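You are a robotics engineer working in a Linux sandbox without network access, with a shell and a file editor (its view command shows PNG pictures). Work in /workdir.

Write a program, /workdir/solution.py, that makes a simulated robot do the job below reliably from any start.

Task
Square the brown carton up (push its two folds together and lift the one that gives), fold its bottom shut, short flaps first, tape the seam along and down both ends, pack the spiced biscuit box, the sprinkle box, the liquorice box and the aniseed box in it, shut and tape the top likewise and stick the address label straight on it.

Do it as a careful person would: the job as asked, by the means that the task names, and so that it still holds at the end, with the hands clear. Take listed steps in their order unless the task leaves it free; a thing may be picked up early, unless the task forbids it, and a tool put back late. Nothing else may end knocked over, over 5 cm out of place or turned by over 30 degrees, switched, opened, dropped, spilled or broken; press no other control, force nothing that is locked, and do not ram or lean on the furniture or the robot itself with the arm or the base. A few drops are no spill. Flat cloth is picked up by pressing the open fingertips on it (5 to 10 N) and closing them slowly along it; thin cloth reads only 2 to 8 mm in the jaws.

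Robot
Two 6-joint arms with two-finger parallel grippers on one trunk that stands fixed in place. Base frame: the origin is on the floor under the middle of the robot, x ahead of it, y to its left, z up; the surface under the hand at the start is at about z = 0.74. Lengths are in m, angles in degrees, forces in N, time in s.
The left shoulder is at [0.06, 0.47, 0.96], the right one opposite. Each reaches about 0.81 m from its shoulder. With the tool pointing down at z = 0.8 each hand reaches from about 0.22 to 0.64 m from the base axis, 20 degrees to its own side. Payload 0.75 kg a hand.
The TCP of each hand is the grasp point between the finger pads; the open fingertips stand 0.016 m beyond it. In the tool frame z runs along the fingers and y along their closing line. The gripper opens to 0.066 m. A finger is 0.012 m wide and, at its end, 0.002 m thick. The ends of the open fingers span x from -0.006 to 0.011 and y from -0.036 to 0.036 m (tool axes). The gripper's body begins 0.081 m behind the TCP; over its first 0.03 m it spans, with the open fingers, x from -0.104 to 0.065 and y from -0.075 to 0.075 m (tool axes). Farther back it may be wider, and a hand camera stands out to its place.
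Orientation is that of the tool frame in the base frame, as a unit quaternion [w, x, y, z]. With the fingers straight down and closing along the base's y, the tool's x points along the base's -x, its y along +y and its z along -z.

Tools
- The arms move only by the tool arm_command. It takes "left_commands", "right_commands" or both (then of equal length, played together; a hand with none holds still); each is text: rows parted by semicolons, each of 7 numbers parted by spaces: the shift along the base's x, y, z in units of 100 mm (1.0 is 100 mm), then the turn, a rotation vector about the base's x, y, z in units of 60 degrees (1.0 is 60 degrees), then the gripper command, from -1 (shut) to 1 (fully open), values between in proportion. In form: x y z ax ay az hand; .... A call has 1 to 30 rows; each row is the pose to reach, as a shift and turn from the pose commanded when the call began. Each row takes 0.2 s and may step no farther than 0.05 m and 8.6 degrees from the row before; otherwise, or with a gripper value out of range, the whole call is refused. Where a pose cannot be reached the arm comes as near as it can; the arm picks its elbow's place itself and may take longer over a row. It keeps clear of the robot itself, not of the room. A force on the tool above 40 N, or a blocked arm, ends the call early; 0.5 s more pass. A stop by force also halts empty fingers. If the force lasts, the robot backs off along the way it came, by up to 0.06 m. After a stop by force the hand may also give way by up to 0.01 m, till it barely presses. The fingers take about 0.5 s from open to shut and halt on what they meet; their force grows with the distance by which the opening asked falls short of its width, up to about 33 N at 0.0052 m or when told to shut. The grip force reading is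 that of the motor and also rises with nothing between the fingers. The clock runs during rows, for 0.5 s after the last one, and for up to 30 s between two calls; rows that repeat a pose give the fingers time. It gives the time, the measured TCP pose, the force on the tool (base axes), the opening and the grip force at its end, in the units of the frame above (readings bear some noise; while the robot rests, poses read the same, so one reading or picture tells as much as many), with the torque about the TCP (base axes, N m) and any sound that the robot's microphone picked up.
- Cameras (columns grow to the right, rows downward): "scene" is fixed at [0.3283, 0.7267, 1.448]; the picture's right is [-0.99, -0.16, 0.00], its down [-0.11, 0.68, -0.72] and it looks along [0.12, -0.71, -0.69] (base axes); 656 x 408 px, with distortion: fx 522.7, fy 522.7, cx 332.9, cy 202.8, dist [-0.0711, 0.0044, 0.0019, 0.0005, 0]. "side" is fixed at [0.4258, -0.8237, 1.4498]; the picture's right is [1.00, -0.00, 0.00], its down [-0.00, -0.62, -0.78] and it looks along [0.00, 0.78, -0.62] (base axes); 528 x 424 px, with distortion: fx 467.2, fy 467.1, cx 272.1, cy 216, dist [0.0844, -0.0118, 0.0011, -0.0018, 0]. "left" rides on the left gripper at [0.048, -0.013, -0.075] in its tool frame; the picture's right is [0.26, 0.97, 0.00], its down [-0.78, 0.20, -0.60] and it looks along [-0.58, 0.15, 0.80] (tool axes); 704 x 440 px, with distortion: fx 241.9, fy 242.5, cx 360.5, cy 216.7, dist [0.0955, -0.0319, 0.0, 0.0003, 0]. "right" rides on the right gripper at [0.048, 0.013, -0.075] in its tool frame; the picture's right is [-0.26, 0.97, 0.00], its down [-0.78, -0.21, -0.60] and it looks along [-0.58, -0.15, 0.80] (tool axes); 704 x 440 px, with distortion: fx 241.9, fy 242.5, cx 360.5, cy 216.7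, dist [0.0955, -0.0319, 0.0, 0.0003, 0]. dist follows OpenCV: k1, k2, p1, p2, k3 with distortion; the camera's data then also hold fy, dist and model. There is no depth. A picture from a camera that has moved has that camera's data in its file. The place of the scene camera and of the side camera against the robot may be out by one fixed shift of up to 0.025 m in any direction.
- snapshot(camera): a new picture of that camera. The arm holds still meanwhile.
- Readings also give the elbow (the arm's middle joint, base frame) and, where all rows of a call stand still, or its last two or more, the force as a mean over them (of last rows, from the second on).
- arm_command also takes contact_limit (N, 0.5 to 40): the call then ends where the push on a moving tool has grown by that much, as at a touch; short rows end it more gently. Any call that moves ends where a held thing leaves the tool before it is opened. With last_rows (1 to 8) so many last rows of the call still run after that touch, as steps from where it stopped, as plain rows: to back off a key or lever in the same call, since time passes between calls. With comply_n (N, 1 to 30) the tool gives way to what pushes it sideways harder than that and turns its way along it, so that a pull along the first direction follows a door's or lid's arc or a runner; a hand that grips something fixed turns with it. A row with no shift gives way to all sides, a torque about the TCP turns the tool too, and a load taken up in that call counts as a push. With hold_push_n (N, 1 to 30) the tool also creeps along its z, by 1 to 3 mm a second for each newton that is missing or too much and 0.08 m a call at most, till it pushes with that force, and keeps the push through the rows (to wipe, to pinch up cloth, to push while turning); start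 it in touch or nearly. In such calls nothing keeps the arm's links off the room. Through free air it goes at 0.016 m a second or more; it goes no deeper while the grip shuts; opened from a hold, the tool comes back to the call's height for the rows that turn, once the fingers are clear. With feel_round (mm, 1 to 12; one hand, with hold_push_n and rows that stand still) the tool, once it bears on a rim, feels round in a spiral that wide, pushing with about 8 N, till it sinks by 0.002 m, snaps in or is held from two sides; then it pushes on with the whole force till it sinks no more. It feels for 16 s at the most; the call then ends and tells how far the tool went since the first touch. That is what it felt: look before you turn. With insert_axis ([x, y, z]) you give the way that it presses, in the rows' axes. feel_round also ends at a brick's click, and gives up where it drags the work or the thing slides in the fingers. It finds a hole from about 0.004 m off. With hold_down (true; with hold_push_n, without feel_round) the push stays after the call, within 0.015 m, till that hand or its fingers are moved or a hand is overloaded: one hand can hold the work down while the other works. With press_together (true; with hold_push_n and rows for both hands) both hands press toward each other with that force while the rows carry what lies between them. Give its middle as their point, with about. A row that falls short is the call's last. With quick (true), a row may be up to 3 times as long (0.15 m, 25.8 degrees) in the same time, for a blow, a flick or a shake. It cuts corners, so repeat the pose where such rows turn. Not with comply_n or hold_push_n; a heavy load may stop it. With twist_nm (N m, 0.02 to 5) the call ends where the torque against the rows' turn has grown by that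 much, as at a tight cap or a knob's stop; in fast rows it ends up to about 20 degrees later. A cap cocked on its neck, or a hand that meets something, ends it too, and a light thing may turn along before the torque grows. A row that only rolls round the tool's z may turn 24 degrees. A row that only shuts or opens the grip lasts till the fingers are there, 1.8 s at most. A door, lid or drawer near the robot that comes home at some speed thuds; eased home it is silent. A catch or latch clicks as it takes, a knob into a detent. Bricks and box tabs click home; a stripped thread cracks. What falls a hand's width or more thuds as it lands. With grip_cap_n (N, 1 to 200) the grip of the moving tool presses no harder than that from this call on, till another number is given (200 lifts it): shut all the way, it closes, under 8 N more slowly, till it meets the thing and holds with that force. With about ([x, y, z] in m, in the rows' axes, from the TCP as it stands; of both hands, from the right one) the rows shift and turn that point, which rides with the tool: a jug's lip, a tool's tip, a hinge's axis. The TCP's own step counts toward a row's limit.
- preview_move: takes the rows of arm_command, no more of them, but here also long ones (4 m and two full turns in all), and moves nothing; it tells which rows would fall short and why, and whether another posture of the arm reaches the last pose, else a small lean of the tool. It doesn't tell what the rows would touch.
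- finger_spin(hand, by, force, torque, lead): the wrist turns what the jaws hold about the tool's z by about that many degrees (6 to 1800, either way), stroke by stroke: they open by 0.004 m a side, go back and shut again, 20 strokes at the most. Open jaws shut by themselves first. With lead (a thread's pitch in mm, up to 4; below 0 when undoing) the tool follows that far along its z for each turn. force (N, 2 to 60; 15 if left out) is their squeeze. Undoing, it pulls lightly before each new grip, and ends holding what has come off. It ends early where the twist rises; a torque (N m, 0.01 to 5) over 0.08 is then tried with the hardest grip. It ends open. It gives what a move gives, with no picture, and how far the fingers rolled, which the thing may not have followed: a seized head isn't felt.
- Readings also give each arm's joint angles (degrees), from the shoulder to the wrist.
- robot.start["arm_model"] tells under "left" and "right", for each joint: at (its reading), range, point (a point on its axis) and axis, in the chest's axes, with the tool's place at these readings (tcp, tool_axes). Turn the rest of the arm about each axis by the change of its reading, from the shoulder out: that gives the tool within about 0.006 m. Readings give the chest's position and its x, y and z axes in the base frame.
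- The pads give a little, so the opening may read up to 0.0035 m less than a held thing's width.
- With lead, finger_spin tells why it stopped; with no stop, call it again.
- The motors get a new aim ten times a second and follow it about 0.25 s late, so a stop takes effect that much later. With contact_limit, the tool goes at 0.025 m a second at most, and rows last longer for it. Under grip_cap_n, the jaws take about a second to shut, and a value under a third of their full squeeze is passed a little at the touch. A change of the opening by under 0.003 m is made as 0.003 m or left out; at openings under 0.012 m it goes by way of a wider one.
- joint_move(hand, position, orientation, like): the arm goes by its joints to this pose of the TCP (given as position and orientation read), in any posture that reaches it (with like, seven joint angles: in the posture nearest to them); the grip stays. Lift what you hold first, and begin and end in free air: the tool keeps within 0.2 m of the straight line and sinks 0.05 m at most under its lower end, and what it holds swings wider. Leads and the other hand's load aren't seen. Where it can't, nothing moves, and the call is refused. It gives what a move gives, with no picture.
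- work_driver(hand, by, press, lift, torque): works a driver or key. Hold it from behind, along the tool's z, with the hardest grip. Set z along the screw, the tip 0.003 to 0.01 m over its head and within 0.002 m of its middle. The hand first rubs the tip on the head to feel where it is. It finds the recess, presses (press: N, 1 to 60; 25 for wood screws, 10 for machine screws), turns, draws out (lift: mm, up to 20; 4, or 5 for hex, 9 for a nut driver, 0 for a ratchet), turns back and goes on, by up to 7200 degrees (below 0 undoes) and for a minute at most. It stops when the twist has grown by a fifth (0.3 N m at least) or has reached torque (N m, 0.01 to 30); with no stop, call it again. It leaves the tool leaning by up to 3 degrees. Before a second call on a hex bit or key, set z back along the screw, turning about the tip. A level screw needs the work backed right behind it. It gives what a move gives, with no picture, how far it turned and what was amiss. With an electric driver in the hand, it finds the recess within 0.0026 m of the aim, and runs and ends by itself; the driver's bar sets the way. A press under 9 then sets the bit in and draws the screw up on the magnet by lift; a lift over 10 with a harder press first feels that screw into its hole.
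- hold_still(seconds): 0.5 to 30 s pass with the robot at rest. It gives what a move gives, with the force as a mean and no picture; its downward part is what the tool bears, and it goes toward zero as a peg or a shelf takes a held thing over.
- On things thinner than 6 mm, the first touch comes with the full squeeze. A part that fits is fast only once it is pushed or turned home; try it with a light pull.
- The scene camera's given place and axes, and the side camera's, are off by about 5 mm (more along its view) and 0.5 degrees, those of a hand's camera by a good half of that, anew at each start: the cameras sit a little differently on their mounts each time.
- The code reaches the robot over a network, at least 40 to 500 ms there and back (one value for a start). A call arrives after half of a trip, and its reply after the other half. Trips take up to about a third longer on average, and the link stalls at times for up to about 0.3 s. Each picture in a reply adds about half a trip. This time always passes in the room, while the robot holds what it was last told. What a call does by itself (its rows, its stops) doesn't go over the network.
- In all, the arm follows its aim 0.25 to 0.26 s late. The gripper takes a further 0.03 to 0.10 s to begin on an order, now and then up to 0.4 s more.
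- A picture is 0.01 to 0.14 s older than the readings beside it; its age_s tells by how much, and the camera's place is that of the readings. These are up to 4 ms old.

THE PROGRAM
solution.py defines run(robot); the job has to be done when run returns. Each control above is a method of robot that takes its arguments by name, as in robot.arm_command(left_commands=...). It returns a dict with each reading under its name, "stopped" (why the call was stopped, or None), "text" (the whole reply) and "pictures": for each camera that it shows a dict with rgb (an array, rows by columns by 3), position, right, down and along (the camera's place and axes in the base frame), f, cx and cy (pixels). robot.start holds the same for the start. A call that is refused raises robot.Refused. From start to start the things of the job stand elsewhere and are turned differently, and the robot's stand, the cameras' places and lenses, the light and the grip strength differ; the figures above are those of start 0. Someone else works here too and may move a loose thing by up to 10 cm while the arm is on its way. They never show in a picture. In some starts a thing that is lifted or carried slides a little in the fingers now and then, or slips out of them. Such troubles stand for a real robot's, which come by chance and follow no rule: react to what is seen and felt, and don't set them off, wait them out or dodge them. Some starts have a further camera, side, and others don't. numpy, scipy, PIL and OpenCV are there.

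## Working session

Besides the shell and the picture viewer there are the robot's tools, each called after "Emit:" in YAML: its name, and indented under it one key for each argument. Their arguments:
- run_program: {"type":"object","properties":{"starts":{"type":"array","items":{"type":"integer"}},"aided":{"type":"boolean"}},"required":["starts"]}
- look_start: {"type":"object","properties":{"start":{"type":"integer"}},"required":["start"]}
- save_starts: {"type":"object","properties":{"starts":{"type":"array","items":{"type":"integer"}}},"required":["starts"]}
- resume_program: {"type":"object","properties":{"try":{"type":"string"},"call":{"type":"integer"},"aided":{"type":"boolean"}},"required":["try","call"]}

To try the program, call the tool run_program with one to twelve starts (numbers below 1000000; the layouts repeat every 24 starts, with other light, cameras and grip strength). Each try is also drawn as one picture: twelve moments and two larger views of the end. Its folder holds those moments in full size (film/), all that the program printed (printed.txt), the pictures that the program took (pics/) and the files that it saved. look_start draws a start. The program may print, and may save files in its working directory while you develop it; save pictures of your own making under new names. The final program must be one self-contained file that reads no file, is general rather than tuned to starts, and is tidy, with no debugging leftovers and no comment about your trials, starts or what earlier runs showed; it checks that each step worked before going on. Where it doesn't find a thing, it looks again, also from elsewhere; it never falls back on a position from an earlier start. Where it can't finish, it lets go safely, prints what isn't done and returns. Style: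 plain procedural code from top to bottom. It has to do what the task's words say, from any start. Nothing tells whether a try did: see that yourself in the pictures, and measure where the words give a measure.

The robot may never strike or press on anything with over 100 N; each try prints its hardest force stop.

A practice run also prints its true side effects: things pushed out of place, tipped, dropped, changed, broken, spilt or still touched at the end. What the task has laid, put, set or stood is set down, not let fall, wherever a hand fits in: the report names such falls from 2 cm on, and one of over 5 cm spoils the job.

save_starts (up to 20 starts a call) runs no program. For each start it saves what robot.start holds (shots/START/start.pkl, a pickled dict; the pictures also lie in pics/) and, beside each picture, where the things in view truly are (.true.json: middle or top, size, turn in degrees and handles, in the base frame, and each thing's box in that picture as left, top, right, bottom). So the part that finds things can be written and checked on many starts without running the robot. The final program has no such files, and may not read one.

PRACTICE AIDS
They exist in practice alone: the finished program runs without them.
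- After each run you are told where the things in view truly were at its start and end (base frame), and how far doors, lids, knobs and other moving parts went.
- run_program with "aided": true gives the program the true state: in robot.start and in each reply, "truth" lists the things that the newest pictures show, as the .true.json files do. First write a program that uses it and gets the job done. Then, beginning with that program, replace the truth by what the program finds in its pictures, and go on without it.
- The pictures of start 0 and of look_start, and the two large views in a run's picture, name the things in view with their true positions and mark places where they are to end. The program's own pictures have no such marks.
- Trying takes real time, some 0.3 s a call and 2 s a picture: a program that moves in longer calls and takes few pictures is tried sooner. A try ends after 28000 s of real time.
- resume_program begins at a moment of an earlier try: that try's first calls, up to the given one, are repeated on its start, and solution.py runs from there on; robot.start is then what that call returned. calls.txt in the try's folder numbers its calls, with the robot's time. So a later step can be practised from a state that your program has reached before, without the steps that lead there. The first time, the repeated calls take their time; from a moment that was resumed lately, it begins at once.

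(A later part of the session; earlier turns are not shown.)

Emit:
run_program:
  starts: [1044,1045,1046,1047,1048,1049,1050,1051,1052,1053,1054,1055]

```text
start 1044: the program ran to its end; ended at 1156 s after 511 calls; force stops 0; side effects: parcel left bottom is still touched; picture: runs/152_start1044/film.png
truly, at the start (base frame, m): brown carton middle [0.286, -0.036, 0.742], turned -90.0 degrees; spiced biscuit box middle [0.284, 0.355, 0.76], turned -101.0 degrees; brown carton inside top [0.241, -0.036, 0.828], turned -90.0 degrees; sprinkle box middle [0.309, 0.181, 0.76], turned 111.0 degrees; liquorice box middle [0.524, 0.142, 0.755], turned -66.0 degrees; aniseed box middle [0.502, 0.004, 0.756], turned -58.0 degrees; address label middle [0.641, -0.363, 0.815], turned -111.0 degrees; brown carton front top flap middle [0.38, -0.036, 0.742], turned to 0.0 degrees (shut 90.0, open 0.0); brown carton back top flap middle [0.379, -0.206, 0.752], turned to 0.0 degrees (shut 90.0, open 0.0); brown carton back wall middle [0.286, -0.206, 0.752], turned to 178.0 degrees (shut 90.0, open 0.0); brown carton left top flap middle [0.376, -0.001, 0.749], turned to 0.0 degrees (shut 90.0, open 0.0); brown carton left wall middle [0.286, -0.001, 0.749], turned to 2.0 degrees (shut 90.0, open 0.0); brown carton front bottom flap middle [0.192, -0.036, 0.742], turned to 0.0 degrees (shut 90.0, open 0.0); brown carton back bottom flap middle [0.192, -0.206, 0.752], turned to 0.0 degrees (shut 90.0, open 0.0); brown carton left bottom flap middle [0.196, -0.001, 0.749], turned to 0.0 degrees (shut 90.0, open 0.0); blue tape gun middle [0.35, -0.4, 0.769], turned -14.0 degrees
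truly, at the end (base frame, m): brown carton middle [0.293, 0.254, 0.877], turned -121.0 degrees; spiced biscuit box middle [0.284, 0.355, 0.76], turned -101.0 degrees; brown carton inside top [0.367, 0.21, 0.921], turned -121.0 degrees; sprinkle box middle [0.434, 0.341, 0.76], turned 147.0 degrees; liquorice box middle [0.465, 0.424, 0.755], turned -7.0 degrees; aniseed box middle [0.543, 0.28, 0.756], turned 69.0 degrees; address label middle [0.641, -0.363, 0.815], turned -111.0 degrees; brown carton front bottom flap middle [0.294, 0.253, 0.97], turned to 1.4 degrees (shut 90.0, open 0.0); brown carton left bottom flap middle [0.429, 0.313, 0.966], turned to -1.6 degrees (shut 90.0, open 0.0); brown carton left wall middle [0.428, 0.312, 0.876], turned to 87.7 degrees (shut 90.0, open 0.0); brown carton back bottom flap middle [0.441, 0.159, 0.97], turned to -2.6 degrees (shut 90.0, open 0.0); brown carton right bottom flap middle [0.327, 0.138, 0.926], turned to 86.8 degrees (shut 90.0, open 0.0); brown carton back wall middle [0.439, 0.16, 0.877], turned to 92.3 degrees (shut 90.0, open 0.0); brown carton front top flap middle [0.293, 0.254, 0.783], turned to -0.1 degrees (shut 90.0, open 0.0); brown carton left top flap middle [0.428, 0.311, 0.787], turned to 0.9 degrees (shut 90.0, open 0.0); brown carton right wall middle [0.304, 0.102, 0.877], turned to 87.7 degrees (shut 90.0, open 0.0)
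truly, parts that move: brown carton front top flap turns from 90 (shut) to 0 (open) degrees: 0 at the start, -1.5 to 1.3 on the way, -0.1 at the end; brown carton back top flap turns from 90 (shut) to 0 (open) degrees: 0 at the start, -0.1 to 6.4 on the way, 1 at the end; brown carton back wall turns from 90 (shut) to 0 (open) degrees: 178 at the start, 45 to 178 on the way, 92.3 at the end; brown carton left top flap turns from 90 (shut) to 0 (open) degrees: 0 at the start, 0 to 0.9 on the way, 0.9 at the end; brown carton left wall turns from 90 (shut) to 0 (open) degrees: 2 at the start, 2 to 135 on the way, 87.7 at the end; brown carton front bottom flap turns from 90 (shut) to 0 (open) degrees: 0 at the start, -0.9 to 6.6 on the way, 1.4 at the end; brown carton back bottom flap turns from 90 (shut) to 0 (open) degrees: 0 at the start, -13.2 to 1.8 on the way, -2.6 at the end; brown carton left bottom flap turns from 90 (shut) to 0 (open) degrees: 0 at the start, -3.2 to 1.1 on the way, -1.6 at the end
Trouble: the carton did not open
Trouble: a move was cut short: out of reach
Trouble: the carton cannot be made out
Trouble: the carton cannot be made out
Trouble: the carton cannot be made out
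Trouble: the carton cannot be made out
Trouble: the carton cannot be made out
Trouble: the carton cannot be made out
Trouble: the carton cannot be made out
Trouble: the carton cannot be made out
Trouble: the carton cannot be made out
Trouble: the carton cannot be made out
Trouble: the carton cannot be made out
Trouble: the carton cannot be made out
Trouble: the carton cannot be made out
Trouble: the carton cannot be made out
Trouble: the carton cannot be made out
Not done: fold the bottom shut
Not done: tape the bottom
Not done: turn the carton over
Not done: pack the spiced biscuit box
Not done: pack the sprinkle box
Not done: pack the liquorice box
Not done: pack the aniseed box
Not done: fold the top shut
Not done: tape the top
Not done: put the tape gun back
Not done: stick the label on

start 1045: the program ran to its end; ended at 1401 s after 759 calls; force stops 0; side effects: none; picture: runs/152_start1045/film.png
truly, at the start (base frame, m): brown carton middle [0.38, -0.07, 0.742], turned -80.0 degrees; spiced biscuit box middle [0.239, 0.242, 0.76], turned -103.0 degrees; brown carton inside top [0.336, -0.078, 0.828], turned -80.0 degrees; sprinkle box middle [0.375, 0.14, 0.76], turned -68.0 degrees; liquorice box middle [0.385, 0.295, 0.755], turned 22.0 degrees; aniseed box middle [0.539, 0.221, 0.756], turned 34.0 degrees; address label middle [0.627, -0.367, 0.815], turned -111.0 degrees; brown carton back bottom flap middle [0.318, -0.254, 0.752], turned to 0.0 degrees (shut 90.0, open 0.0); brown carton front bottom flap middle [0.288, -0.087, 0.742], turned to 0.0 degrees (shut 90.0, open 0.0); brown carton left bottom flap middle [0.285, -0.052, 0.749], turned to 0.0 degrees (shut 90.0, open 0.0); brown carton back wall middle [0.411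, -0.238, 0.752], turned to 178.0 degrees (shut 90.0, open 0.0); brown carton right bottom flap middle [0.329, -0.288, 0.745], turned to -0.0 degrees (shut 90.0, open 0.0); brown carton left wall middle [0.374, -0.036, 0.749], turned to 2.0 degrees (shut 90.0, open 0.0); brown carton left top flap middle [0.462, -0.02, 0.749], turned to 0.0 degrees (shut 90.0, open 0.0); brown carton back top flap middle [0.503, -0.221, 0.752], turned to 0.0 degrees (shut 90.0, open 0.0); brown carton front top flap middle [0.472, -0.054, 0.742], turned to 0.0 degrees (shut 90.0, open 0.0)
truly, at the end (base frame, m): brown carton middle [0.458, -0.023, 0.792], turned -65.0 degrees; address label middle [0.342, -0.081, 0.845], turned 25.0 degrees; brown carton right top flap middle [0.412, -0.133, 0.834], turned to 97.3 degrees (shut 90.0, open 0.0); brown carton right wall middle [0.431, -0.172, 0.792], turned to 89.0 degrees (shut 90.0, open 0.0); brown carton back top flap middle [0.341, -0.08, 0.843], turned to 90.2 degrees (shut 90.0, open 0.0); brown carton back wall middle [0.302, -0.098, 0.792], turned to 91.0 degrees (shut 90.0, open 0.0); blue tape gun middle [0.374, -0.461, 0.769], turned -27.0 degrees; brown carton front top flap middle [0.419, -0.041, 0.843], turned to 90.2 degrees (shut 90.0, open 0.0); brown carton left wall middle [0.329, 0.05, 0.792], turned to 89.0 degrees (shut 90.0, open 0.0); brown carton left top flap middle [0.348, 0.011, 0.839], turned to 89.9 degrees (shut 90.0, open 0.0); label feeder middle [0.651, -0.377, 0.777], turned -111.0 degrees
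truly, parts that move: brown carton back bottom flap turns from 90 (shut) to 0 (open) degrees: 0 at the start, -13.2 to 90.3 on the way, 90 at the end; brown carton front bottom flap turns from 90 (shut) to 0 (open) degrees: 0 at the start, -3.3 to 90.3 on the way, 90 at the end; brown carton left bottom flap turns from 90 (shut) to 0 (open) degrees: 0 at the start, 0 to 95.4 on the way, 89.7 at the end; brown carton back wall turns from 90 (shut) to 0 (open) degrees: 178 at the start, 45 to 178 on the way, 91 at the end; brown carton right bottom flap turns from 90 (shut) to 0 (open) degrees: -0 at the start, -0.1 to 145.5 on the way, 89.7 at the end; brown carton left wall turns from 90 (shut) to 0 (open) degrees: 2 at the start, 2 to 135 on the way, 89 at the end; brown carton left top flap turns from 90 (shut) to 0 (open) degrees: 0 at the start, 0 to 102.5 on the way, 89.9 at the end; brown carton back top flap turns from 90 (shut) to 0 (open) degrees: 0 at the start, -8.9 to 90.3 on the way, 90.2 at the end

start 1046: the program ran to its end; ended at 1436 s after 872 calls; force stops 0; side effects: none; picture: runs/152_start1046/film.png
truly, at the start (base frame, m): brown carton middle [0.371, 0.051, 0.742], turned -94.0 degrees; spiced biscuit box middle [0.307, 0.262, 0.76], turned -134.0 degrees; brown carton inside top [0.327, 0.054, 0.828], turned -94.0 degrees; sprinkle box middle [0.384, 0.405, 0.76], turned 147.0 degrees; liquorice box middle [0.488, 0.27, 0.755], turned -97.0 degrees; aniseed box middle [0.583, 0.103, 0.756], turned -134.0 degrees; address label middle [0.629, -0.337, 0.815], turned -78.0 degrees; brown carton left wall middle [0.374, 0.086, 0.749], turned to 2.0 degrees (shut 90.0, open 0.0); brown carton left bottom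 flap middle [0.284, 0.093, 0.749], turned to 0.0 degrees (shut 90.0, open 0.0); brown carton back bottom flap middle [0.264, -0.111, 0.752], turned to 0.0 degrees (shut 90.0, open 0.0); brown carton left top flap middle [0.464, 0.079, 0.749], turned to 0.0 degrees (shut 90.0, open 0.0); brown carton back wall middle [0.358, -0.119, 0.752], turned to 178.0 degrees (shut 90.0, open 0.0); brown carton front bottom flap middle [0.278, 0.058, 0.742], turned to 0.0 degrees (shut 90.0, open 0.0); brown carton front top flap middle [0.465, 0.044, 0.742], turned to 0.0 degrees (shut 90.0, open 0.0); brown carton back top flap middle [0.451, -0.126, 0.752], turned to 0.0 degrees (shut 90.0, open 0.0)
truly, at the end (base frame, m): brown carton middle [0.462, -0.021, 0.792], turned -65.0 degrees; address label middle [0.347, -0.075, 0.845], turned 24.0 degrees; brown carton right top flap middle [0.416, -0.131, 0.834], turned to 96.5 degrees (shut 90.0, open 0.0); blue tape gun middle [0.417, -0.354, 0.769], turned -11.0 degrees; brown carton right wall middle [0.435, -0.17, 0.792], turned to 88.8 degrees (shut 90.0, open 0.0); brown carton back top flap middle [0.345, -0.079, 0.843], turned to 90.2 degrees (shut 90.0, open 0.0); brown carton back wall middle [0.306, -0.097, 0.792], turned to 91.2 degrees (shut 90.0, open 0.0); brown carton front top flap middle [0.423, -0.039, 0.843], turned to 90.2 degrees (shut 90.0, open 0.0); brown carton left wall middle [0.333, 0.051, 0.792], turned to 88.8 degrees (shut 90.0, open 0.0); brown carton left top flap middle [0.351, 0.013, 0.839], turned to 89.9 degrees (shut 90.0, open 0.0); label feeder middle [0.654, -0.332, 0.777], turned -78.0 degrees
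truly, parts that move: brown carton left wall turns from 90 (shut) to 0 (open) degrees: 2 at the start, 2 to 135 on the way, 88.8 at the end; brown carton left bottom flap turns from 90 (shut) to 0 (open) degrees: 0 at the start, 0 to 98.9 on the way, 89.7 at the end; brown carton back bottom flap turns from 90 (shut) to 0 (open) degrees: 0 at the start, -13.8 to 90.3 on the way, 90 at the end; brown carton left top flap turns from 90 (shut) to 0 (open) degrees: 0 at the start, 0 to 97.6 on the way, 89.9 at the end; brown carton back wall turns from 90 (shut) to 0 (open) degrees: 178 at the start, 45 to 178 on the way, 91.2 at the end; brown carton front bottom flap turns from 90 (shut) to 0 (open) degrees: 0 at the start, -2.7 to 90.3 on the way, 90 at the end; brown carton front top flap turns from 90 (shut) to 0 (open) degrees: 0 at the start, -6.7 to 90.3 on the way, 90.2 at the end; brown carton back top flap turns from 90 (shut) to 0 (open) degrees: 0 at the start, -9.1 to 90.3 on the way, 90.2 at the end
Trouble: a move was cut short: stopped in row 7 (left hand): the held thing left the tool; the commanded pose is now the measured one
Trouble: the aniseed box is not where it was
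Trouble: a move was cut short: out of reach

start 1047: the program ran to its end; ended at 1369 s after 743 calls; force stops 0; side effects: none; picture: runs/152_start1047/film.png
truly, at the start (base frame, m): brown carton middle [0.405, 0.013, 0.742], turned -77.0 degrees; spiced biscuit box middle [0.343, 0.317, 0.76], turned 86.0 degrees; brown carton inside top [0.362, 0.003, 0.828], turned -77.0 degrees; sprinkle box middle [0.541, 0.359, 0.76], turned -96.0 degrees; liquorice box middle [0.639, -0.077, 0.755], turned 131.0 degrees; aniseed box middle [0.596, 0.096, 0.756], turned -77.0 degrees; address label middle [0.713, -0.361, 0.815], turned -97.0 degrees; brown carton left bottom flap middle [0.309, 0.026, 0.749], turned to 0.0 degrees (shut 90.0, open 0.0); brown carton left wall middle [0.397, 0.047, 0.749], turned to 2.0 degrees (shut 90.0, open 0.0); brown carton front bottom flap middle [0.314, -0.009, 0.742], turned to 0.0 degrees (shut 90.0, open 0.0); brown carton left top flap middle [0.485, 0.067, 0.749], turned to 0.0 degrees (shut 90.0, open 0.0); blue tape gun middle [0.396, -0.373, 0.769], turned -10.0 degrees; brown carton front top flap middle [0.496, 0.034, 0.742], turned to 0.0 degrees (shut 90.0, open 0.0)
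truly, at the end (base frame, m): brown carton middle [0.457, -0.032, 0.792], turned -67.0 degrees; address label middle [0.342, -0.082, 0.845], turned 22.0 degrees; brown carton right top flap middle [0.407, -0.141, 0.834], turned to 96.8 degrees (shut 90.0, open 0.0); brown carton right wall middle [0.424, -0.18, 0.792], turned to 88.9 degrees (shut 90.0, open 0.0); blue tape gun middle [0.398, -0.372, 0.769], turned -14.0 degrees; brown carton back top flap middle [0.338, -0.086, 0.843], turned to 90.2 degrees (shut 90.0, open 0.0); brown carton back wall middle [0.298, -0.102, 0.792], turned to 91.2 degrees (shut 90.0, open 0.0); brown carton front top flap middle [0.417, -0.049, 0.843], turned to 90.2 degrees (shut 90.0, open 0.0); brown carton left wall middle [0.331, 0.045, 0.792], turned to 88.9 degrees (shut 90.0, open 0.0); brown carton left top flap middle [0.348, 0.006, 0.839], turned to 89.9 degrees (shut 90.0, open 0.0)
truly, parts that move: brown carton left bottom flap turns from 90 (shut) to 0 (open) degrees: 0 at the start, 0 to 104 on the way, 89.7 at the end; brown carton left wall turns from 90 (shut) to 0 (open) degrees: 2 at the start, 2 to 135 on the way, 88.9 at the end; brown carton front bottom flap turns from 90 (shut) to 0 (open) degrees: 0 at the start, -3 to 90.3 on the way, 90 at the end; brown carton left top flap turns from 90 (shut) to 0 (open) degrees: 0 at the start, 0 to 96.1 on the way, 89.9 at the end; brown carton front top flap turns from 90 (shut) to 0 (open) degrees: 0 at the start, -4.6 to 90.3 on the way, 90.2 at the end; brown carton right bottom flap turns from 90 (shut) to 0 (open) degrees: -0 at the start, -0.1 to 143.9 on the way, 89.7 at the end; brown carton back bottom flap turns from 90 (shut) to 0 (open) degrees: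 0 at the start, -14.7 to 90.3 on the way, 90 at the end; brown carton right wall turns from 90 (shut) to 0 (open) degrees: 2 at the start, 2 to 92.2 on the way, 88.9 at the end

start 1048: the program ran to its end; ended at 1160 s after 677 calls; force stops 0; side effects: none; picture: runs/152_start1048/film.png
truly, at the start (base frame, m): brown carton middle [0.353, 0.138, 0.742], turned -87.0 degrees; spiced biscuit box middle [0.319, 0.356, 0.76], turned 107.0 degrees; brown carton inside top [0.309, 0.136, 0.828], turned -87.0 degrees; sprinkle box middle [0.485, 0.371, 0.76], turned 137.0 degrees; liquorice box middle [0.636, 0.464, 0.755], turned 47.0 degrees; aniseed box middle [0.625, 0.261, 0.756], turned -112.0 degrees; address label middle [0.683, -0.199, 0.815], turned -123.0 degrees; brown carton back bottom flap middle [0.269, -0.037, 0.752], turned to 0.0 degrees (shut 90.0, open 0.0); brown carton back wall middle [0.363, -0.032, 0.752], turned to 178.0 degrees (shut 90.0, open 0.0); brown carton right bottom flap middle [0.275, -0.072, 0.745], turned to -0.0 degrees (shut 90.0, open 0.0); brown carton right wall middle [0.365, -0.067, 0.745], turned to 2.0 degrees (shut 90.0, open 0.0); brown carton front bottom flap middle [0.26, 0.133, 0.742], turned to 0.0 degrees (shut 90.0, open 0.0); brown carton left bottom flap middle [0.262, 0.168, 0.749], turned to 0.0 degrees (shut 90.0, open 0.0); brown carton left wall middle [0.351, 0.173, 0.749], turned to 2.0 degrees (shut 90.0, open 0.0); brown carton back top flap middle [0.456, -0.026, 0.752], turned to 0.0 degrees (shut 90.0, open 0.0); brown carton right top flap middle [0.455, -0.062, 0.745], turned to -0.0 degrees (shut 90.0, open 0.0)
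truly, at the end (base frame, m): brown carton middle [0.35, -0.106, 0.876], turned -30.0 degrees; spiced biscuit box middle [0.34, 0.379, 0.76], turned 132.0 degrees; sprinkle box middle [0.485, 0.371, 0.76], turned 137.0 degrees; liquorice box middle [0.636, 0.464, 0.755], turned 47.0 degrees; aniseed box middle [0.625, 0.261, 0.756], turned -112.0 degrees; address label middle [0.683, -0.199, 0.815], turned -123.0 degrees; brown carton front bottom flap middle [0.367, -0.077, 0.954], turned to 51.7 degrees (shut 90.0, open 0.0); brown carton right bottom flap middle [0.465, -0.07, 0.924], turned to 88.9 degrees (shut 90.0, open 0.0); blue tape gun middle [0.416, -0.237, 0.769], turned 17.0 degrees; brown carton right wall middle [0.502, -0.092, 0.876], turned to 87.7 degrees (shut 90.0, open 0.0); brown carton back bottom flap middle [0.425, 0.012, 0.953], turned to 52.9 degrees (shut 90.0, open 0.0); brown carton left bottom flap middle [0.327, 0.005, 0.924], turned to 88.9 degrees (shut 90.0, open 0.0); brown carton left wall middle [0.29, 0.028, 0.876], turned to 87.7 degrees (shut 90.0, open 0.0); brown carton front top flap middle [0.351, -0.105, 0.783], turned to 1.7 degrees (shut 90.0, open 0.0); brown carton back wall middle [0.442, 0.042, 0.876], turned to 92.3 degrees (shut 90.0, open 0.0); brown carton right top flap middle [0.502, -0.093, 0.787], turned to -0.1 degrees (shut 90.0, open 0.0)
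truly, parts that move: brown carton back bottom flap turns from 90 (shut) to 0 (open) degrees: 0 at the start, -15.3 to 90.3 on the way, 52.9 at the end; brown carton back wall turns from 90 (shut) to 0 (open) degrees: 178 at the start, 45 to 178 on the way, 92.3 at the end; brown carton right bottom flap turns from 90 (shut) to 0 (open) degrees: -0 at the start, -0.1 to 143.2 on the way, 88.9 at the end; brown carton right wall turns from 90 (shut) to 0 (open) degrees: 2 at the start, 2 to 90.1 on the way, 87.7 at the end; brown carton front bottom flap turns from 90 (shut) to 0 (open) degrees: 0 at the start, -2.9 to 89.1 on the way, 51.7 at the end; brown carton left bottom flap turns from 90 (shut) to 0 (open) degrees: 0 at the start, 0 to 107.8 on the way, 88.9 at the end; brown carton left wall turns from 90 (shut) to 0 (open) degrees: 2 at the start, 2 to 135 on the way, 87.7 at the end; brown carton back top flap turns from 90 (shut) to 0 (open) degrees: 0 at the start, -0.7 to 3 on the way, 0.5 at the end
Trouble: the carton did not open
Trouble: a place is out of reach
Trouble: a place is out of reach
Trouble: a place is out of reach
Trouble: a place is out of reach
Trouble: a place is out of reach
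Trouble: a place is out of reach
Trouble: a place is out of reach
Trouble: a place is out of reach
Trouble: a place is out of reach
Trouble: a place is out of reach
Trouble: a place is out of reach
Trouble: a place is out of reach
Trouble: a place is out of reach
Trouble: a place is out of reach
Not done: tape the bottom
Not done: turn the carton over
Not done: pack the spiced biscuit box
Not done: pack the sprinkle box
Not done: pack the liquorice box
Not done: pack the aniseed box
Not done: fold the top shut
Not done: tape the top
Not done: put the tape gun back
Not done: stick the label on

start 1049: the program ran to its end; ended at 1761 s after 1085 calls; force stops 0; side effects: none; picture: runs/152_start1049/film.png
truly, at the start (base frame, m): brown carton middle [0.462, -0.078, 0.742], turned -89.0 degrees; spiced biscuit box middle [0.634, 0.261, 0.76], turned 125.0 degrees; brown carton inside top [0.418, -0.078, 0.828], turned -89.0 degrees; sprinkle box middle [0.31, 0.336, 0.76], turned -88.0 degrees; liquorice box middle [0.403, 0.325, 0.755], turned 63.0 degrees; aniseed box middle [0.653, 0.092, 0.756], turned -172.0 degrees; address label middle [0.665, -0.37, 0.815], turned -90.0 degrees; brown carton front bottom flap middle [0.369, -0.079, 0.742], turned to 0.0 degrees (shut 90.0, open 0.0); brown carton left bottom flap middle [0.372, -0.043, 0.749], turned to 0.0 degrees (shut 90.0, open 0.0); brown carton back bottom flap middle [0.371, -0.249, 0.752], turned to 0.0 degrees (shut 90.0, open 0.0); brown carton left wall middle [0.462, -0.042, 0.749], turned to 2.0 degrees (shut 90.0, open 0.0); brown carton back wall middle [0.464, -0.247, 0.752], turned to 178.0 degrees (shut 90.0, open 0.0); brown carton left top flap middle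 [0.552, -0.041, 0.749], turned to 0.0 degrees (shut 90.0, open 0.0); brown carton front top flap middle [0.556, -0.076, 0.742], turned to 0.0 degrees (shut 90.0, open 0.0); brown carton back top flap middle [0.558, -0.246, 0.752], turned to 0.0 degrees (shut 90.0, open 0.0); blue tape gun middle [0.459, -0.443, 0.769], turned -10.0 degrees
truly, at the end (base frame, m): brown carton middle [0.469, -0.027, 0.792], turned -67.0 degrees; address label middle [0.35, -0.082, 0.845], turned 23.0 degrees; brown carton right top flap middle [0.421, -0.136, 0.834], turned to 97.0 degrees (shut 90.0, open 0.0); brown carton back top flap middle [0.351, -0.082, 0.843], turned to 90.2 degrees (shut 90.0, open 0.0); brown carton right wall middle [0.439, -0.175, 0.792], turned to 88.8 degrees (shut 90.0, open 0.0); brown carton back wall middle [0.311, -0.099, 0.792], turned to 91.2 degrees (shut 90.0, open 0.0); blue tape gun middle [0.459, -0.443, 0.769], turned -10.0 degrees; brown carton front top flap middle [0.43, -0.044, 0.843], turned to 90.2 degrees (shut 90.0, open 0.0); brown carton left wall middle [0.342, 0.048, 0.792], turned to 88.8 degrees (shut 90.0, open 0.0); brown carton left top flap middle [0.36, 0.009, 0.839], turned to 89.9 degrees (shut 90.0, open 0.0); label feeder middle [0.691, -0.37, 0.777], turned -90.0 degrees
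truly, parts that move: brown carton front bottom flap turns from 90 (shut) to 0 (open) degrees: 0 at the start, -3.1 to 90.3 on the way, 90 at the end; brown carton left bottom flap turns from 90 (shut) to 0 (open) degrees: 0 at the start, 0 to 100.5 on the way, 89.7 at the end; brown carton back bottom flap turns from 90 (shut) to 0 (open) degrees: 0 at the start, -14.2 to 90.3 on the way, 90.1 at the end; brown carton left wall turns from 90 (shut) to 0 (open) degrees: 2 at the start, 2 to 135 on the way, 88.8 at the end; brown carton back wall turns from 90 (shut) to 0 (open) degrees: 178 at the start, 45 to 178 on the way, 91.2 at the end; brown carton left top flap turns from 90 (shut) to 0 (open) degrees: 0 at the start, 0 to 101.8 on the way, 89.9 at the end; brown carton front top flap turns from 90 (shut) to 0 (open) degrees: 0 at the start, -4.4 to 90.3 on the way, 90.2 at the end; brown carton back top flap turns from 90 (shut) to 0 (open) degrees: 0 at the start, -9.2 to 90.3 on the way, 90.2 at the end
Trouble: the aniseed box is not where it was
Trouble: the left hand does not hold what it should
Trouble: the left hand does not hold what it should
Trouble: the left hand does not hold what it should
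Trouble: the left hand does not hold what it should
Trouble: the aniseed box is not where it was
Trouble: the left hand does not hold what it should
Trouble: the left hand does not hold what it should
Trouble: the left hand does not hold what it should
Trouble: the left hand does not hold what it should
Trouble: the aniseed box is not where it was
Trouble: the left hand does not hold what it should
Trouble: the aniseed box is not where it was

start 1050: the program ran to its end; ended at 1700 s after 754 calls; force stops 0; side effects: none; picture: runs/152_start1050/film.png
truly, at the start (base frame, m): brown carton middle [0.45, 0.035, 0.742], turned -90.0 degrees; spiced biscuit box middle [0.371, 0.256, 0.76], turned 163.0 degrees; brown carton inside top [0.405, 0.035, 0.828], turned -90.0 degrees; sprinkle box middle [0.468, 0.392, 0.76], turned 17.0 degrees; liquorice box middle [0.609, 0.355, 0.755], turned 0.0 degrees; aniseed box middle [0.637, 0.107, 0.756], turned -41.0 degrees; address label middle [0.665, -0.32, 0.815], turned -90.0 degrees; brown carton back bottom flap middle [0.356, -0.135, 0.752], turned to 0.0 degrees (shut 90.0, open 0.0); brown carton right bottom flap middle [0.36, -0.17, 0.745], turned to -0.0 degrees (shut 90.0, open 0.0); brown carton front bottom flap middle [0.356, 0.035, 0.742], turned to 0.0 degrees (shut 90.0, open 0.0); brown carton left bottom flap middle [0.36, 0.07, 0.749], turned to 0.0 degrees (shut 90.0, open 0.0); brown carton back wall middle [0.45, -0.135, 0.752], turned to 178.0 degrees (shut 90.0, open 0.0); brown carton left wall middle [0.45, 0.07, 0.749], turned to 2.0 degrees (shut 90.0, open 0.0); brown carton back top flap middle [0.544, -0.135, 0.752], turned to 0.0 degrees (shut 90.0, open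 0.0); brown carton left top flap middle [0.54, 0.07, 0.749], turned to 0.0 degrees (shut 90.0, open 0.0); brown carton front top flap middle [0.544, 0.035, 0.742], turned to 0.0 degrees (shut 90.0, open 0.0)
truly, at the end (base frame, m): brown carton middle [0.469, -0.026, 0.792], turned -67.0 degrees; address label middle [0.35, -0.08, 0.845], turned 23.0 degrees; brown carton right top flap middle [0.421, -0.135, 0.833], turned to 97.7 degrees (shut 90.0, open 0.0); brown carton back top flap middle [0.351, -0.081, 0.843], turned to 90.2 degrees (shut 90.0, open 0.0); brown carton right wall middle [0.439, -0.174, 0.792], turned to 88.8 degrees (shut 90.0, open 0.0); brown carton back wall middle [0.311, -0.098, 0.792], turned to 91.2 degrees (shut 90.0, open 0.0); blue tape gun middle [0.461, -0.391, 0.769], turned -9.0 degrees; brown carton front top flap middle [0.43, -0.043, 0.843], turned to 90.2 degrees (shut 90.0, open 0.0); brown carton left wall middle [0.341, 0.05, 0.792], turned to 88.8 degrees (shut 90.0, open 0.0); brown carton left top flap middle [0.36, 0.011, 0.839], turned to 89.9 degrees (shut 90.0, open 0.0); label feeder middle [0.691, -0.32, 0.777], turned -90.0 degrees
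truly, parts that move: brown carton back bottom flap turns from 90 (shut) to 0 (open) degrees: 0 at the start, -15.3 to 90.3 on the way, 90.1 at the end; brown carton right bottom flap turns from 90 (shut) to 0 (open) degrees: -0 at the start, -0 to 143.5 on the way, 89.7 at the end; brown carton front bottom flap turns from 90 (shut) to 0 (open) degrees: 0 at the start, -2.9 to 90.3 on the way, 90 at the end; brown carton left bottom flap turns from 90 (shut) to 0 (open) degrees: 0 at the start, 0 to 97.6 on the way, 89.7 at the end; brown carton back wall turns from 90 (shut) to 0 (open) degrees: 178 at the start, 45 to 178 on the way, 91.2 at the end; brown carton left wall turns from 90 (shut) to 0 (open) degrees: 2 at the start, 2 to 135 on the way, 88.8 at the end; brown carton back top flap turns from 90 (shut) to 0 (open) degrees: 0 at the start, -9.3 to 90.3 on the way, 90.2 at the end; brown carton left top flap turns from 90 (shut) to 0 (open) degrees: 0 at the start, 0 to 100.4 on the way, 89.9 at the end
Trouble: the left hand does not hold what it should
Trouble: the spiced biscuit box is not where it was

start 1051: the program ran to its end; ended at 1520 s after 806 calls; force stops 0; side effects: none; picture: runs/152_start1051/film.png
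truly, at the start (base frame, m): brown carton middle [0.413, -0.062, 0.742], turned -76.0 degrees; spiced biscuit box middle [0.373, 0.236, 0.76], turned 71.0 degrees; brown carton inside top [0.369, -0.073, 0.828], turned -76.0 degrees; sprinkle box middle [0.585, 0.264, 0.76], turned -99.0 degrees; liquorice box middle [0.498, 0.144, 0.755], turned -94.0 degrees; aniseed box middle [0.606, 0.133, 0.756], turned -164.0 degrees; address label middle [0.725, -0.327, 0.815], turned -117.0 degrees; brown carton front bottom flap middle [0.322, -0.085, 0.742], turned to 0.0 degrees (shut 90.0, open 0.0); brown carton left bottom flap middle [0.317, -0.051, 0.749], turned to 0.0 degrees (shut 90.0, open 0.0); brown carton back bottom flap middle [0.364, -0.25, 0.752], turned to 0.0 degrees (shut 90.0, open 0.0); brown carton left wall middle [0.404, -0.028, 0.749], turned to 2.0 degrees (shut 90.0, open 0.0); brown carton back wall middle [0.455, -0.226, 0.752], turned to 178.0 degrees (shut 90.0, open 0.0); brown carton right bottom flap middle [0.377, -0.283, 0.745], turned to -0.0 degrees (shut 90.0, open 0.0); brown carton right wall middle [0.464, -0.261, 0.745], turned to 2.0 degrees (shut 90.0, open 0.0); brown carton left top flap middle [0.491, -0.005, 0.749], turned to 0.0 degrees (shut 90.0, open 0.0); brown carton front top flap middle [0.503, -0.039, 0.742], turned to 0.0 degrees (shut 90.0, open 0.0)
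truly, at the end (base frame, m): brown carton middle [0.459, -0.021, 0.792], turned -67.0 degrees; address label middle [0.338, -0.071, 0.845], turned 23.0 degrees; brown carton right top flap middle [0.41, -0.129, 0.835], turned to 95.7 degrees (shut 90.0, open 0.0); brown carton right wall middle [0.427, -0.168, 0.792], turned to 88.9 degrees (shut 90.0, open 0.0); brown carton back top flap middle [0.34, -0.074, 0.843], turned to 90.2 degrees (shut 90.0, open 0.0); blue tape gun middle [0.394, -0.428, 0.769], turned -8.0 degrees; brown carton back wall middle [0.3, -0.091, 0.792], turned to 91.1 degrees (shut 90.0, open 0.0); brown carton front top flap middle [0.419, -0.038, 0.843], turned to 90.2 degrees (shut 90.0, open 0.0); brown carton left wall middle [0.332, 0.056, 0.792], turned to 88.9 degrees (shut 90.0, open 0.0); brown carton left top flap middle [0.35, 0.017, 0.839], turned to 89.9 degrees (shut 90.0, open 0.0)
truly, parts that move: brown carton front bottom flap turns from 90 (shut) to 0 (open) degrees: 0 at the start, -2.8 to 90.3 on the way, 90 at the end; brown carton left bottom flap turns from 90 (shut) to 0 (open) degrees: 0 at the start, 0 to 103 on the way, 89.7 at the end; brown carton back bottom flap turns from 90 (shut) to 0 (open) degrees: 0 at the start, -13.5 to 90.3 on the way, 90 at the end; brown carton left wall turns from 90 (shut) to 0 (open) degrees: 2 at the start, 2 to 135 on the way, 88.9 at the end; brown carton back wall turns from 90 (shut) to 0 (open) degrees: 178 at the start, 45 to 178 on the way, 91.1 at the end; brown carton right bottom flap turns from 90 (shut) to 0 (open) degrees: -0 at the start, -0 to 143.5 on the way, 89.7 at the end; brown carton right wall turns from 90 (shut) to 0 (open) degrees: 2 at the start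, 2 to 135 on the way, 88.9 at the end; brown carton left top flap turns from 90 (shut) to 0 (open) degrees: 0 at the start, -0.1 to 97.7 on the way, 89.9 at the end
Trouble: the carton did not open

start 1052: the program ran to its end; ended at 1921 s after 892 calls; force stops 0; side effects: none; picture: runs/152_start1052/film.png
truly, at the start (base frame, m): brown carton middle [0.333, -0.134, 0.742], turned -74.0 degrees; spiced biscuit box middle [0.302, 0.122, 0.76], turned -84.0 degrees; brown carton inside top [0.291, -0.146, 0.828], turned -74.0 degrees; sprinkle box middle [0.522, 0.244, 0.76], turned 131.0 degrees; liquorice box middle [0.451, 0.105, 0.755], turned -174.0 degrees; aniseed box middle [0.645, -0.085, 0.756], turned -157.0 degrees; address label middle [0.648, -0.446, 0.815], turned -110.0 degrees; brown carton back top flap middle [0.471, -0.271, 0.752], turned to 0.0 degrees (shut 90.0, open 0.0); brown carton back wall middle [0.381, -0.297, 0.752], turned to 178.0 degrees (shut 90.0, open 0.0); blue tape gun middle [0.423, -0.532, 0.769], turned 0.0 degrees; brown carton back bottom flap middle [0.291, -0.323, 0.752], turned to 0.0 degrees (shut 90.0, open 0.0); label feeder middle [0.673, -0.455, 0.777], turned -110.0 degrees; brown carton left top flap middle [0.41, -0.075, 0.749], turned to 0.0 degrees (shut 90.0, open 0.0); brown carton left wall middle [0.324, -0.1, 0.749], turned to 2.0 degrees (shut 90.0, open 0.0); brown carton front top flap middle [0.424, -0.108, 0.742], turned to 0.0 degrees (shut 90.0, open 0.0); brown carton left bottom flap middle [0.237, -0.125, 0.749], turned to 0.0 degrees (shut 90.0, open 0.0)
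truly, at the end (base frame, m): brown carton middle [0.455, -0.024, 0.792], turned -67.0 degrees; address label middle [0.335, -0.075, 0.845], turned 24.0 degrees; brown carton right top flap middle [0.407, -0.133, 0.833], turned to 97.5 degrees (shut 90.0, open 0.0); brown carton right wall middle [0.425, -0.172, 0.792], turned to 88.8 degrees (shut 90.0, open 0.0); brown carton back top flap middle [0.337, -0.079, 0.843], turned to 90.2 degrees (shut 90.0, open 0.0); brown carton back wall middle [0.297, -0.096, 0.792], turned to 91.2 degrees (shut 90.0, open 0.0); brown carton front top flap middle [0.416, -0.041, 0.843], turned to 90.2 degrees (shut 90.0, open 0.0); brown carton left wall middle [0.328, 0.052, 0.792], turned to 88.8 degrees (shut 90.0, open 0.0); brown carton left top flap middle [0.346, 0.012, 0.839], turned to 89.9 degrees (shut 90.0, open 0.0); blue tape gun middle [0.469, -0.585, 0.769], turned 70.0 degrees
truly, parts that move: brown carton back top flap turns from 90 (shut) to 0 (open) degrees: 0 at the start, -8.8 to 90.3 on the way, 90.2 at the end; brown carton back wall turns from 90 (shut) to 0 (open) degrees: 178 at the start, 45 to 178 on the way, 91.2 at the end; brown carton back bottom flap turns from 90 (shut) to 0 (open) degrees: 0 at the start, -13.8 to 90.3 on the way, 90 at the end; brown carton left top flap turns from 90 (shut) to 0 (open) degrees: 0 at the start, 0 to 97.7 on the way, 89.9 at the end; brown carton left wall turns from 90 (shut) to 0 (open) degrees: 2 at the start, 2 to 135 on the way, 88.8 at the end; brown carton front top flap turns from 90 (shut) to 0 (open) degrees: 0 at the start, -2.1 to 90.3 on the way, 90.2 at the end; brown carton left bottom flap turns from 90 (shut) to 0 (open) degrees: 0 at the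 start, 0 to 98.4 on the way, 89.7 at the end; brown carton front bottom flap turns from 90 (shut) to 0 (open) degrees: 0 at the start, -3.4 to 90.3 on the way, 90 at the end
Trouble: a move was cut short: stopped in row 14 (right hand): the held thing left the tool; the commanded pose is now the measured one

start 1053: the program ran to its end; ended at 1256 s after 725 calls; force stops 0; side effects: none; picture: runs/152_start1053/film.png
truly, at the start (base frame, m): brown carton middle [0.315, 0.009, 0.742], turned -99.0 degrees; spiced biscuit box middle [0.248, 0.309, 0.76], turned 88.0 degrees; brown carton inside top [0.271, 0.016, 0.828], turned -99.0 degrees; sprinkle box middle [0.342, 0.218, 0.76], turned 107.0 degrees; liquorice box middle [0.471, 0.274, 0.755], turned 111.0 degrees; aniseed box middle [0.523, 0.135, 0.756], turned 73.0 degrees; address label middle [0.673, -0.387, 0.815], turned -75.0 degrees; brown carton back wall middle [0.29, -0.159, 0.752], turned to 178.0 degrees (shut 90.0, open 0.0); brown carton back bottom flap middle [0.197, -0.145, 0.752], turned to 0.0 degrees (shut 90.0, open 0.0); brown carton left wall middle [0.32, 0.044, 0.749], turned to 2.0 degrees (shut 90.0, open 0.0); brown carton front bottom flap middle [0.222, 0.023, 0.742], turned to 0.0 degrees (shut 90.0, open 0.0); brown carton right wall middle [0.284, -0.194, 0.745], turned to 2.0 degrees (shut 90.0, open 0.0); brown carton left bottom flap middle [0.232, 0.057, 0.749], turned to 0.0 degrees (shut 90.0, open 0.0); brown carton back top flap middle [0.382, -0.173, 0.752], turned to 0.0 degrees (shut 90.0, open 0.0); brown carton right bottom flap middle [0.195, -0.18, 0.745], turned to -0.0 degrees (shut 90.0, open 0.0); brown carton front top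 flap middle [0.408, -0.005, 0.742], turned to 0.0 degrees (shut 90.0, open 0.0)
truly, at the end (base frame, m): brown carton middle [0.454, -0.027, 0.792], turned -67.0 degrees; address label middle [0.335, -0.077, 0.845], turned 23.0 degrees; brown carton right top flap middle [0.405, -0.135, 0.834], turned to 96.5 degrees (shut 90.0, open 0.0); brown carton right wall middle [0.422, -0.175, 0.792], turned to 88.8 degrees (shut 90.0, open 0.0); brown carton back top flap middle [0.335, -0.081, 0.843], turned to 90.2 degrees (shut 90.0, open 0.0); brown carton back wall middle [0.295, -0.098, 0.792], turned to 91.2 degrees (shut 90.0, open 0.0); blue tape gun middle [0.416, -0.442, 0.769], turned -23.0 degrees; brown carton front top flap middle [0.414, -0.044, 0.843], turned to 90.2 degrees (shut 90.0, open 0.0); brown carton left wall middle [0.327, 0.05, 0.792], turned to 88.8 degrees (shut 90.0, open 0.0); brown carton left top flap middle [0.345, 0.01, 0.839], turned to 89.9 degrees (shut 90.0, open 0.0)
truly, parts that move: brown carton back wall turns from 90 (shut) to 0 (open) degrees: 178 at the start, 45 to 178 on the way, 91.2 at the end; brown carton back bottom flap turns from 90 (shut) to 0 (open) degrees: 0 at the start, -15.3 to 90.3 on the way, 90 at the end; brown carton left wall turns from 90 (shut) to 0 (open) degrees: 2 at the start, 2 to 135 on the way, 88.8 at the end; brown carton front bottom flap turns from 90 (shut) to 0 (open) degrees: 0 at the start, -2.8 to 90.3 on the way, 90 at the end; brown carton right wall turns from 90 (shut) to 0 (open) degrees: 2 at the start, 2 to 135 on the way, 88.8 at the end; brown carton left bottom flap turns from 90 (shut) to 0 (open) degrees: 0 at the start, 0 to 106.9 on the way, 89.7 at the end; brown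 carton back top flap turns from 90 (shut) to 0 (open) degrees: 0 at the start, -8.9 to 90.3 on the way, 90.2 at the end; brown carton right bottom flap turns from 90 (shut) to 0 (open) degrees: -0 at the start, -0.1 to 143.4 on the way, 89.7 at the end
Trouble: a move was cut short: stopped in row 6 (left hand): the held thing left the tool; the commanded pose is now the measured one

start 1054: the program ran to its end; ended at 1195 s after 702 calls; force stops 0; side effects: none; picture: runs/152_start1054/film.png
truly, at the start (base frame, m): brown carton middle [0.4, 0.085, 0.742], turned -90.0 degrees; spiced biscuit box middle [0.254, 0.381, 0.76], turned 89.0 degrees; brown carton inside top [0.355, 0.085, 0.828], turned -90.0 degrees; sprinkle box middle [0.44, 0.242, 0.76], turned -178.0 degrees; liquorice box middle [0.594, 0.269, 0.755], turned -152.0 degrees; aniseed box middle [0.532, 0.417, 0.756], turned -171.0 degrees; address label middle [0.615, -0.27, 0.815], turned -90.0 degrees; brown carton back bottom flap middle [0.306, -0.085, 0.752], turned to 0.0 degrees (shut 90.0, open 0.0); brown carton back wall middle [0.4, -0.085, 0.752], turned to 178.0 degrees (shut 90.0, open 0.0); brown carton back top flap middle [0.494, -0.085, 0.752], turned to 0.0 degrees (shut 90.0, open 0.0); brown carton front bottom flap middle [0.306, 0.085, 0.742], turned to 0.0 degrees (shut 90.0, open 0.0); brown carton left bottom flap middle [0.31, 0.12, 0.749], turned to 0.0 degrees (shut 90.0, open 0.0); brown carton left wall middle [0.4, 0.12, 0.749], turned to 2.0 degrees (shut 90.0, open 0.0); brown carton front top flap middle [0.494, 0.085, 0.742], turned to 0.0 degrees (shut 90.0, open 0.0); brown carton left top flap middle [0.49, 0.12, 0.749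], turned to 0.0 degrees (shut 90.0, open 0.0); blue tape gun middle [0.409, -0.343, 0.769], turned -10.0 degrees
truly, at the end (base frame, m): brown carton middle [0.465, -0.022, 0.792], turned -67.0 degrees; address label middle [0.344, -0.074, 0.845], turned 23.0 degrees; brown carton right top flap middle [0.416, -0.131, 0.834], turned to 96.2 degrees (shut 90.0, open 0.0); blue tape gun middle [0.406, -0.344, 0.769], turned -10.0 degrees; brown carton right wall middle [0.433, -0.17, 0.792], turned to 88.9 degrees (shut 90.0, open 0.0); brown carton back top flap middle [0.346, -0.076, 0.843], turned to 90.2 degrees (shut 90.0, open 0.0); brown carton back wall middle [0.306, -0.093, 0.792], turned to 91.1 degrees (shut 90.0, open 0.0); brown carton front top flap middle [0.425, -0.039, 0.843], turned to 90.2 degrees (shut 90.0, open 0.0); brown carton left wall middle [0.337, 0.054, 0.792], turned to 88.9 degrees (shut 90.0, open 0.0); brown carton left top flap middle [0.355, 0.015, 0.839], turned to 89.9 degrees (shut 90.0, open 0.0); label feeder middle [0.641, -0.27, 0.777], turned -90.0 degrees
truly, parts that move: brown carton back bottom flap turns from 90 (shut) to 0 (open) degrees: 0 at the start, -14.9 to 90.3 on the way, 90 at the end; brown carton back wall turns from 90 (shut) to 0 (open) degrees: 178 at the start, 45 to 178 on the way, 91.1 at the end; brown carton back top flap turns from 90 (shut) to 0 (open) degrees: 0 at the start, -9.2 to 90.3 on the way, 90.2 at the end; brown carton front bottom flap turns from 90 (shut) to 0 (open) degrees: 0 at the start, -2.5 to 90.3 on the way, 90 at the end; brown carton left bottom flap turns from 90 (shut) to 0 (open) degrees: 0 at the start, 0 to 105.7 on the way, 89.7 at the end; brown carton left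 wall turns from 90 (shut) to 0 (open) degrees: 2 at the start, 2 to 135 on the way, 88.9 at the end; brown carton front top flap turns from 90 (shut) to 0 (open) degrees: 0 at the start, -3.7 to 90.3 on the way, 90.2 at the end; brown carton left top flap turns from 90 (shut) to 0 (open) degrees: 0 at the start, 0 to 102.6 on the way, 89.9 at the end

start 1055: the program ran to its end; ended at 1397 s after 811 calls; force stops 0; side effects: none; picture: runs/152_start1055/film.png
truly, at the start (base frame, m): brown carton middle [0.365, -0.104, 0.742], turned -101.0 degrees; spiced biscuit box middle [0.316, 0.098, 0.76], turned 169.0 degrees; brown carton inside top [0.321, -0.096, 0.828], turned -101.0 degrees; sprinkle box middle [0.349, 0.218, 0.76], turned 91.0 degrees; liquorice box middle [0.579, 0.062, 0.755], turned 67.0 degrees; aniseed box middle [0.458, 0.17, 0.756], turned 147.0 degrees; address label middle [0.565, -0.42, 0.815], turned -90.0 degrees; brown carton back top flap middle [0.425, -0.289, 0.752], turned to 0.0 degrees (shut 90.0, open 0.0); label feeder middle [0.591, -0.42, 0.777], turned -90.0 degrees; brown carton back wall middle [0.333, -0.271, 0.752], turned to 178.0 degrees (shut 90.0, open 0.0); brown carton front top flap middle [0.457, -0.122, 0.742], turned to 0.0 degrees (shut 90.0, open 0.0); blue tape gun middle [0.359, -0.493, 0.769], turned -10.0 degrees; brown carton left top flap middle [0.46, -0.087, 0.749], turned to 0.0 degrees (shut 90.0, open 0.0); brown carton back bottom flap middle [0.241, -0.254, 0.752], turned to 0.0 degrees (shut 90.0, open 0.0); brown carton left wall middle [0.371, -0.07, 0.749], turned to 2.0 degrees (shut 90.0, open 0.0); brown carton left bottom flap middle [0.283, -0.053,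 0.749], turned to 0.0 degrees (shut 90.0, open 0.0)
truly, at the end (base frame, m): brown carton middle [0.454, -0.025, 0.792], turned -67.0 degrees; address label middle [0.335, -0.08, 0.845], turned 23.0 degrees; brown carton right top flap middle [0.406, -0.134, 0.834], turned to 96.8 degrees (shut 90.0, open 0.0); brown carton right wall middle [0.424, -0.173, 0.792], turned to 88.8 degrees (shut 90.0, open 0.0); brown carton back top flap middle [0.336, -0.08, 0.843], turned to 90.2 degrees (shut 90.0, open 0.0); brown carton back wall middle [0.296, -0.097, 0.792], turned to 91.2 degrees (shut 90.0, open 0.0); blue tape gun middle [0.355, -0.493, 0.769], turned -10.0 degrees; brown carton front top flap middle [0.415, -0.042, 0.843], turned to 90.2 degrees (shut 90.0, open 0.0); brown carton left wall middle [0.327, 0.05, 0.792], turned to 88.8 degrees (shut 90.0, open 0.0); brown carton left top flap middle [0.345, 0.011, 0.839], turned to 89.9 degrees (shut 90.0, open 0.0); label feeder middle [0.591, -0.42, 0.777], turned -90.0 degrees
truly, parts that move: brown carton back top flap turns from 90 (shut) to 0 (open) degrees: 0 at the start, -9.6 to 90.3 on the way, 90.2 at the end; brown carton back wall turns from 90 (shut) to 0 (open) degrees: 178 at the start, 45 to 178 on the way, 91.2 at the end; brown carton front top flap turns from 90 (shut) to 0 (open) degrees: 0 at the start, -4.9 to 90.3 on the way, 90.2 at the end; brown carton left top flap turns from 90 (shut) to 0 (open) degrees: 0 at the start, 0 to 99 on the way, 89.9 at the end; brown carton back bottom flap turns from 90 (shut) to 0 (open) degrees: 0 at the start, -14.9 to 90.3 on the way, 90 at the end; brown carton left wall turns from 90 (shut) to 0 (open) degrees: 2 at the start, 2 to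 135 on the way, 88.8 at the end; brown carton left bottom flap turns from 90 (shut) to 0 (open) degrees: 0 at the start, -1.2 to 97.9 on the way, 89.7 at the end; brown carton front bottom flap turns from 90 (shut) to 0 (open) degrees: 0 at the start, -3.1 to 90.3 on the way, 90 at the end
Trouble: a move was cut short: stopped in row 6 (left hand): the held thing left the tool; the commanded pose is now the measured one
```

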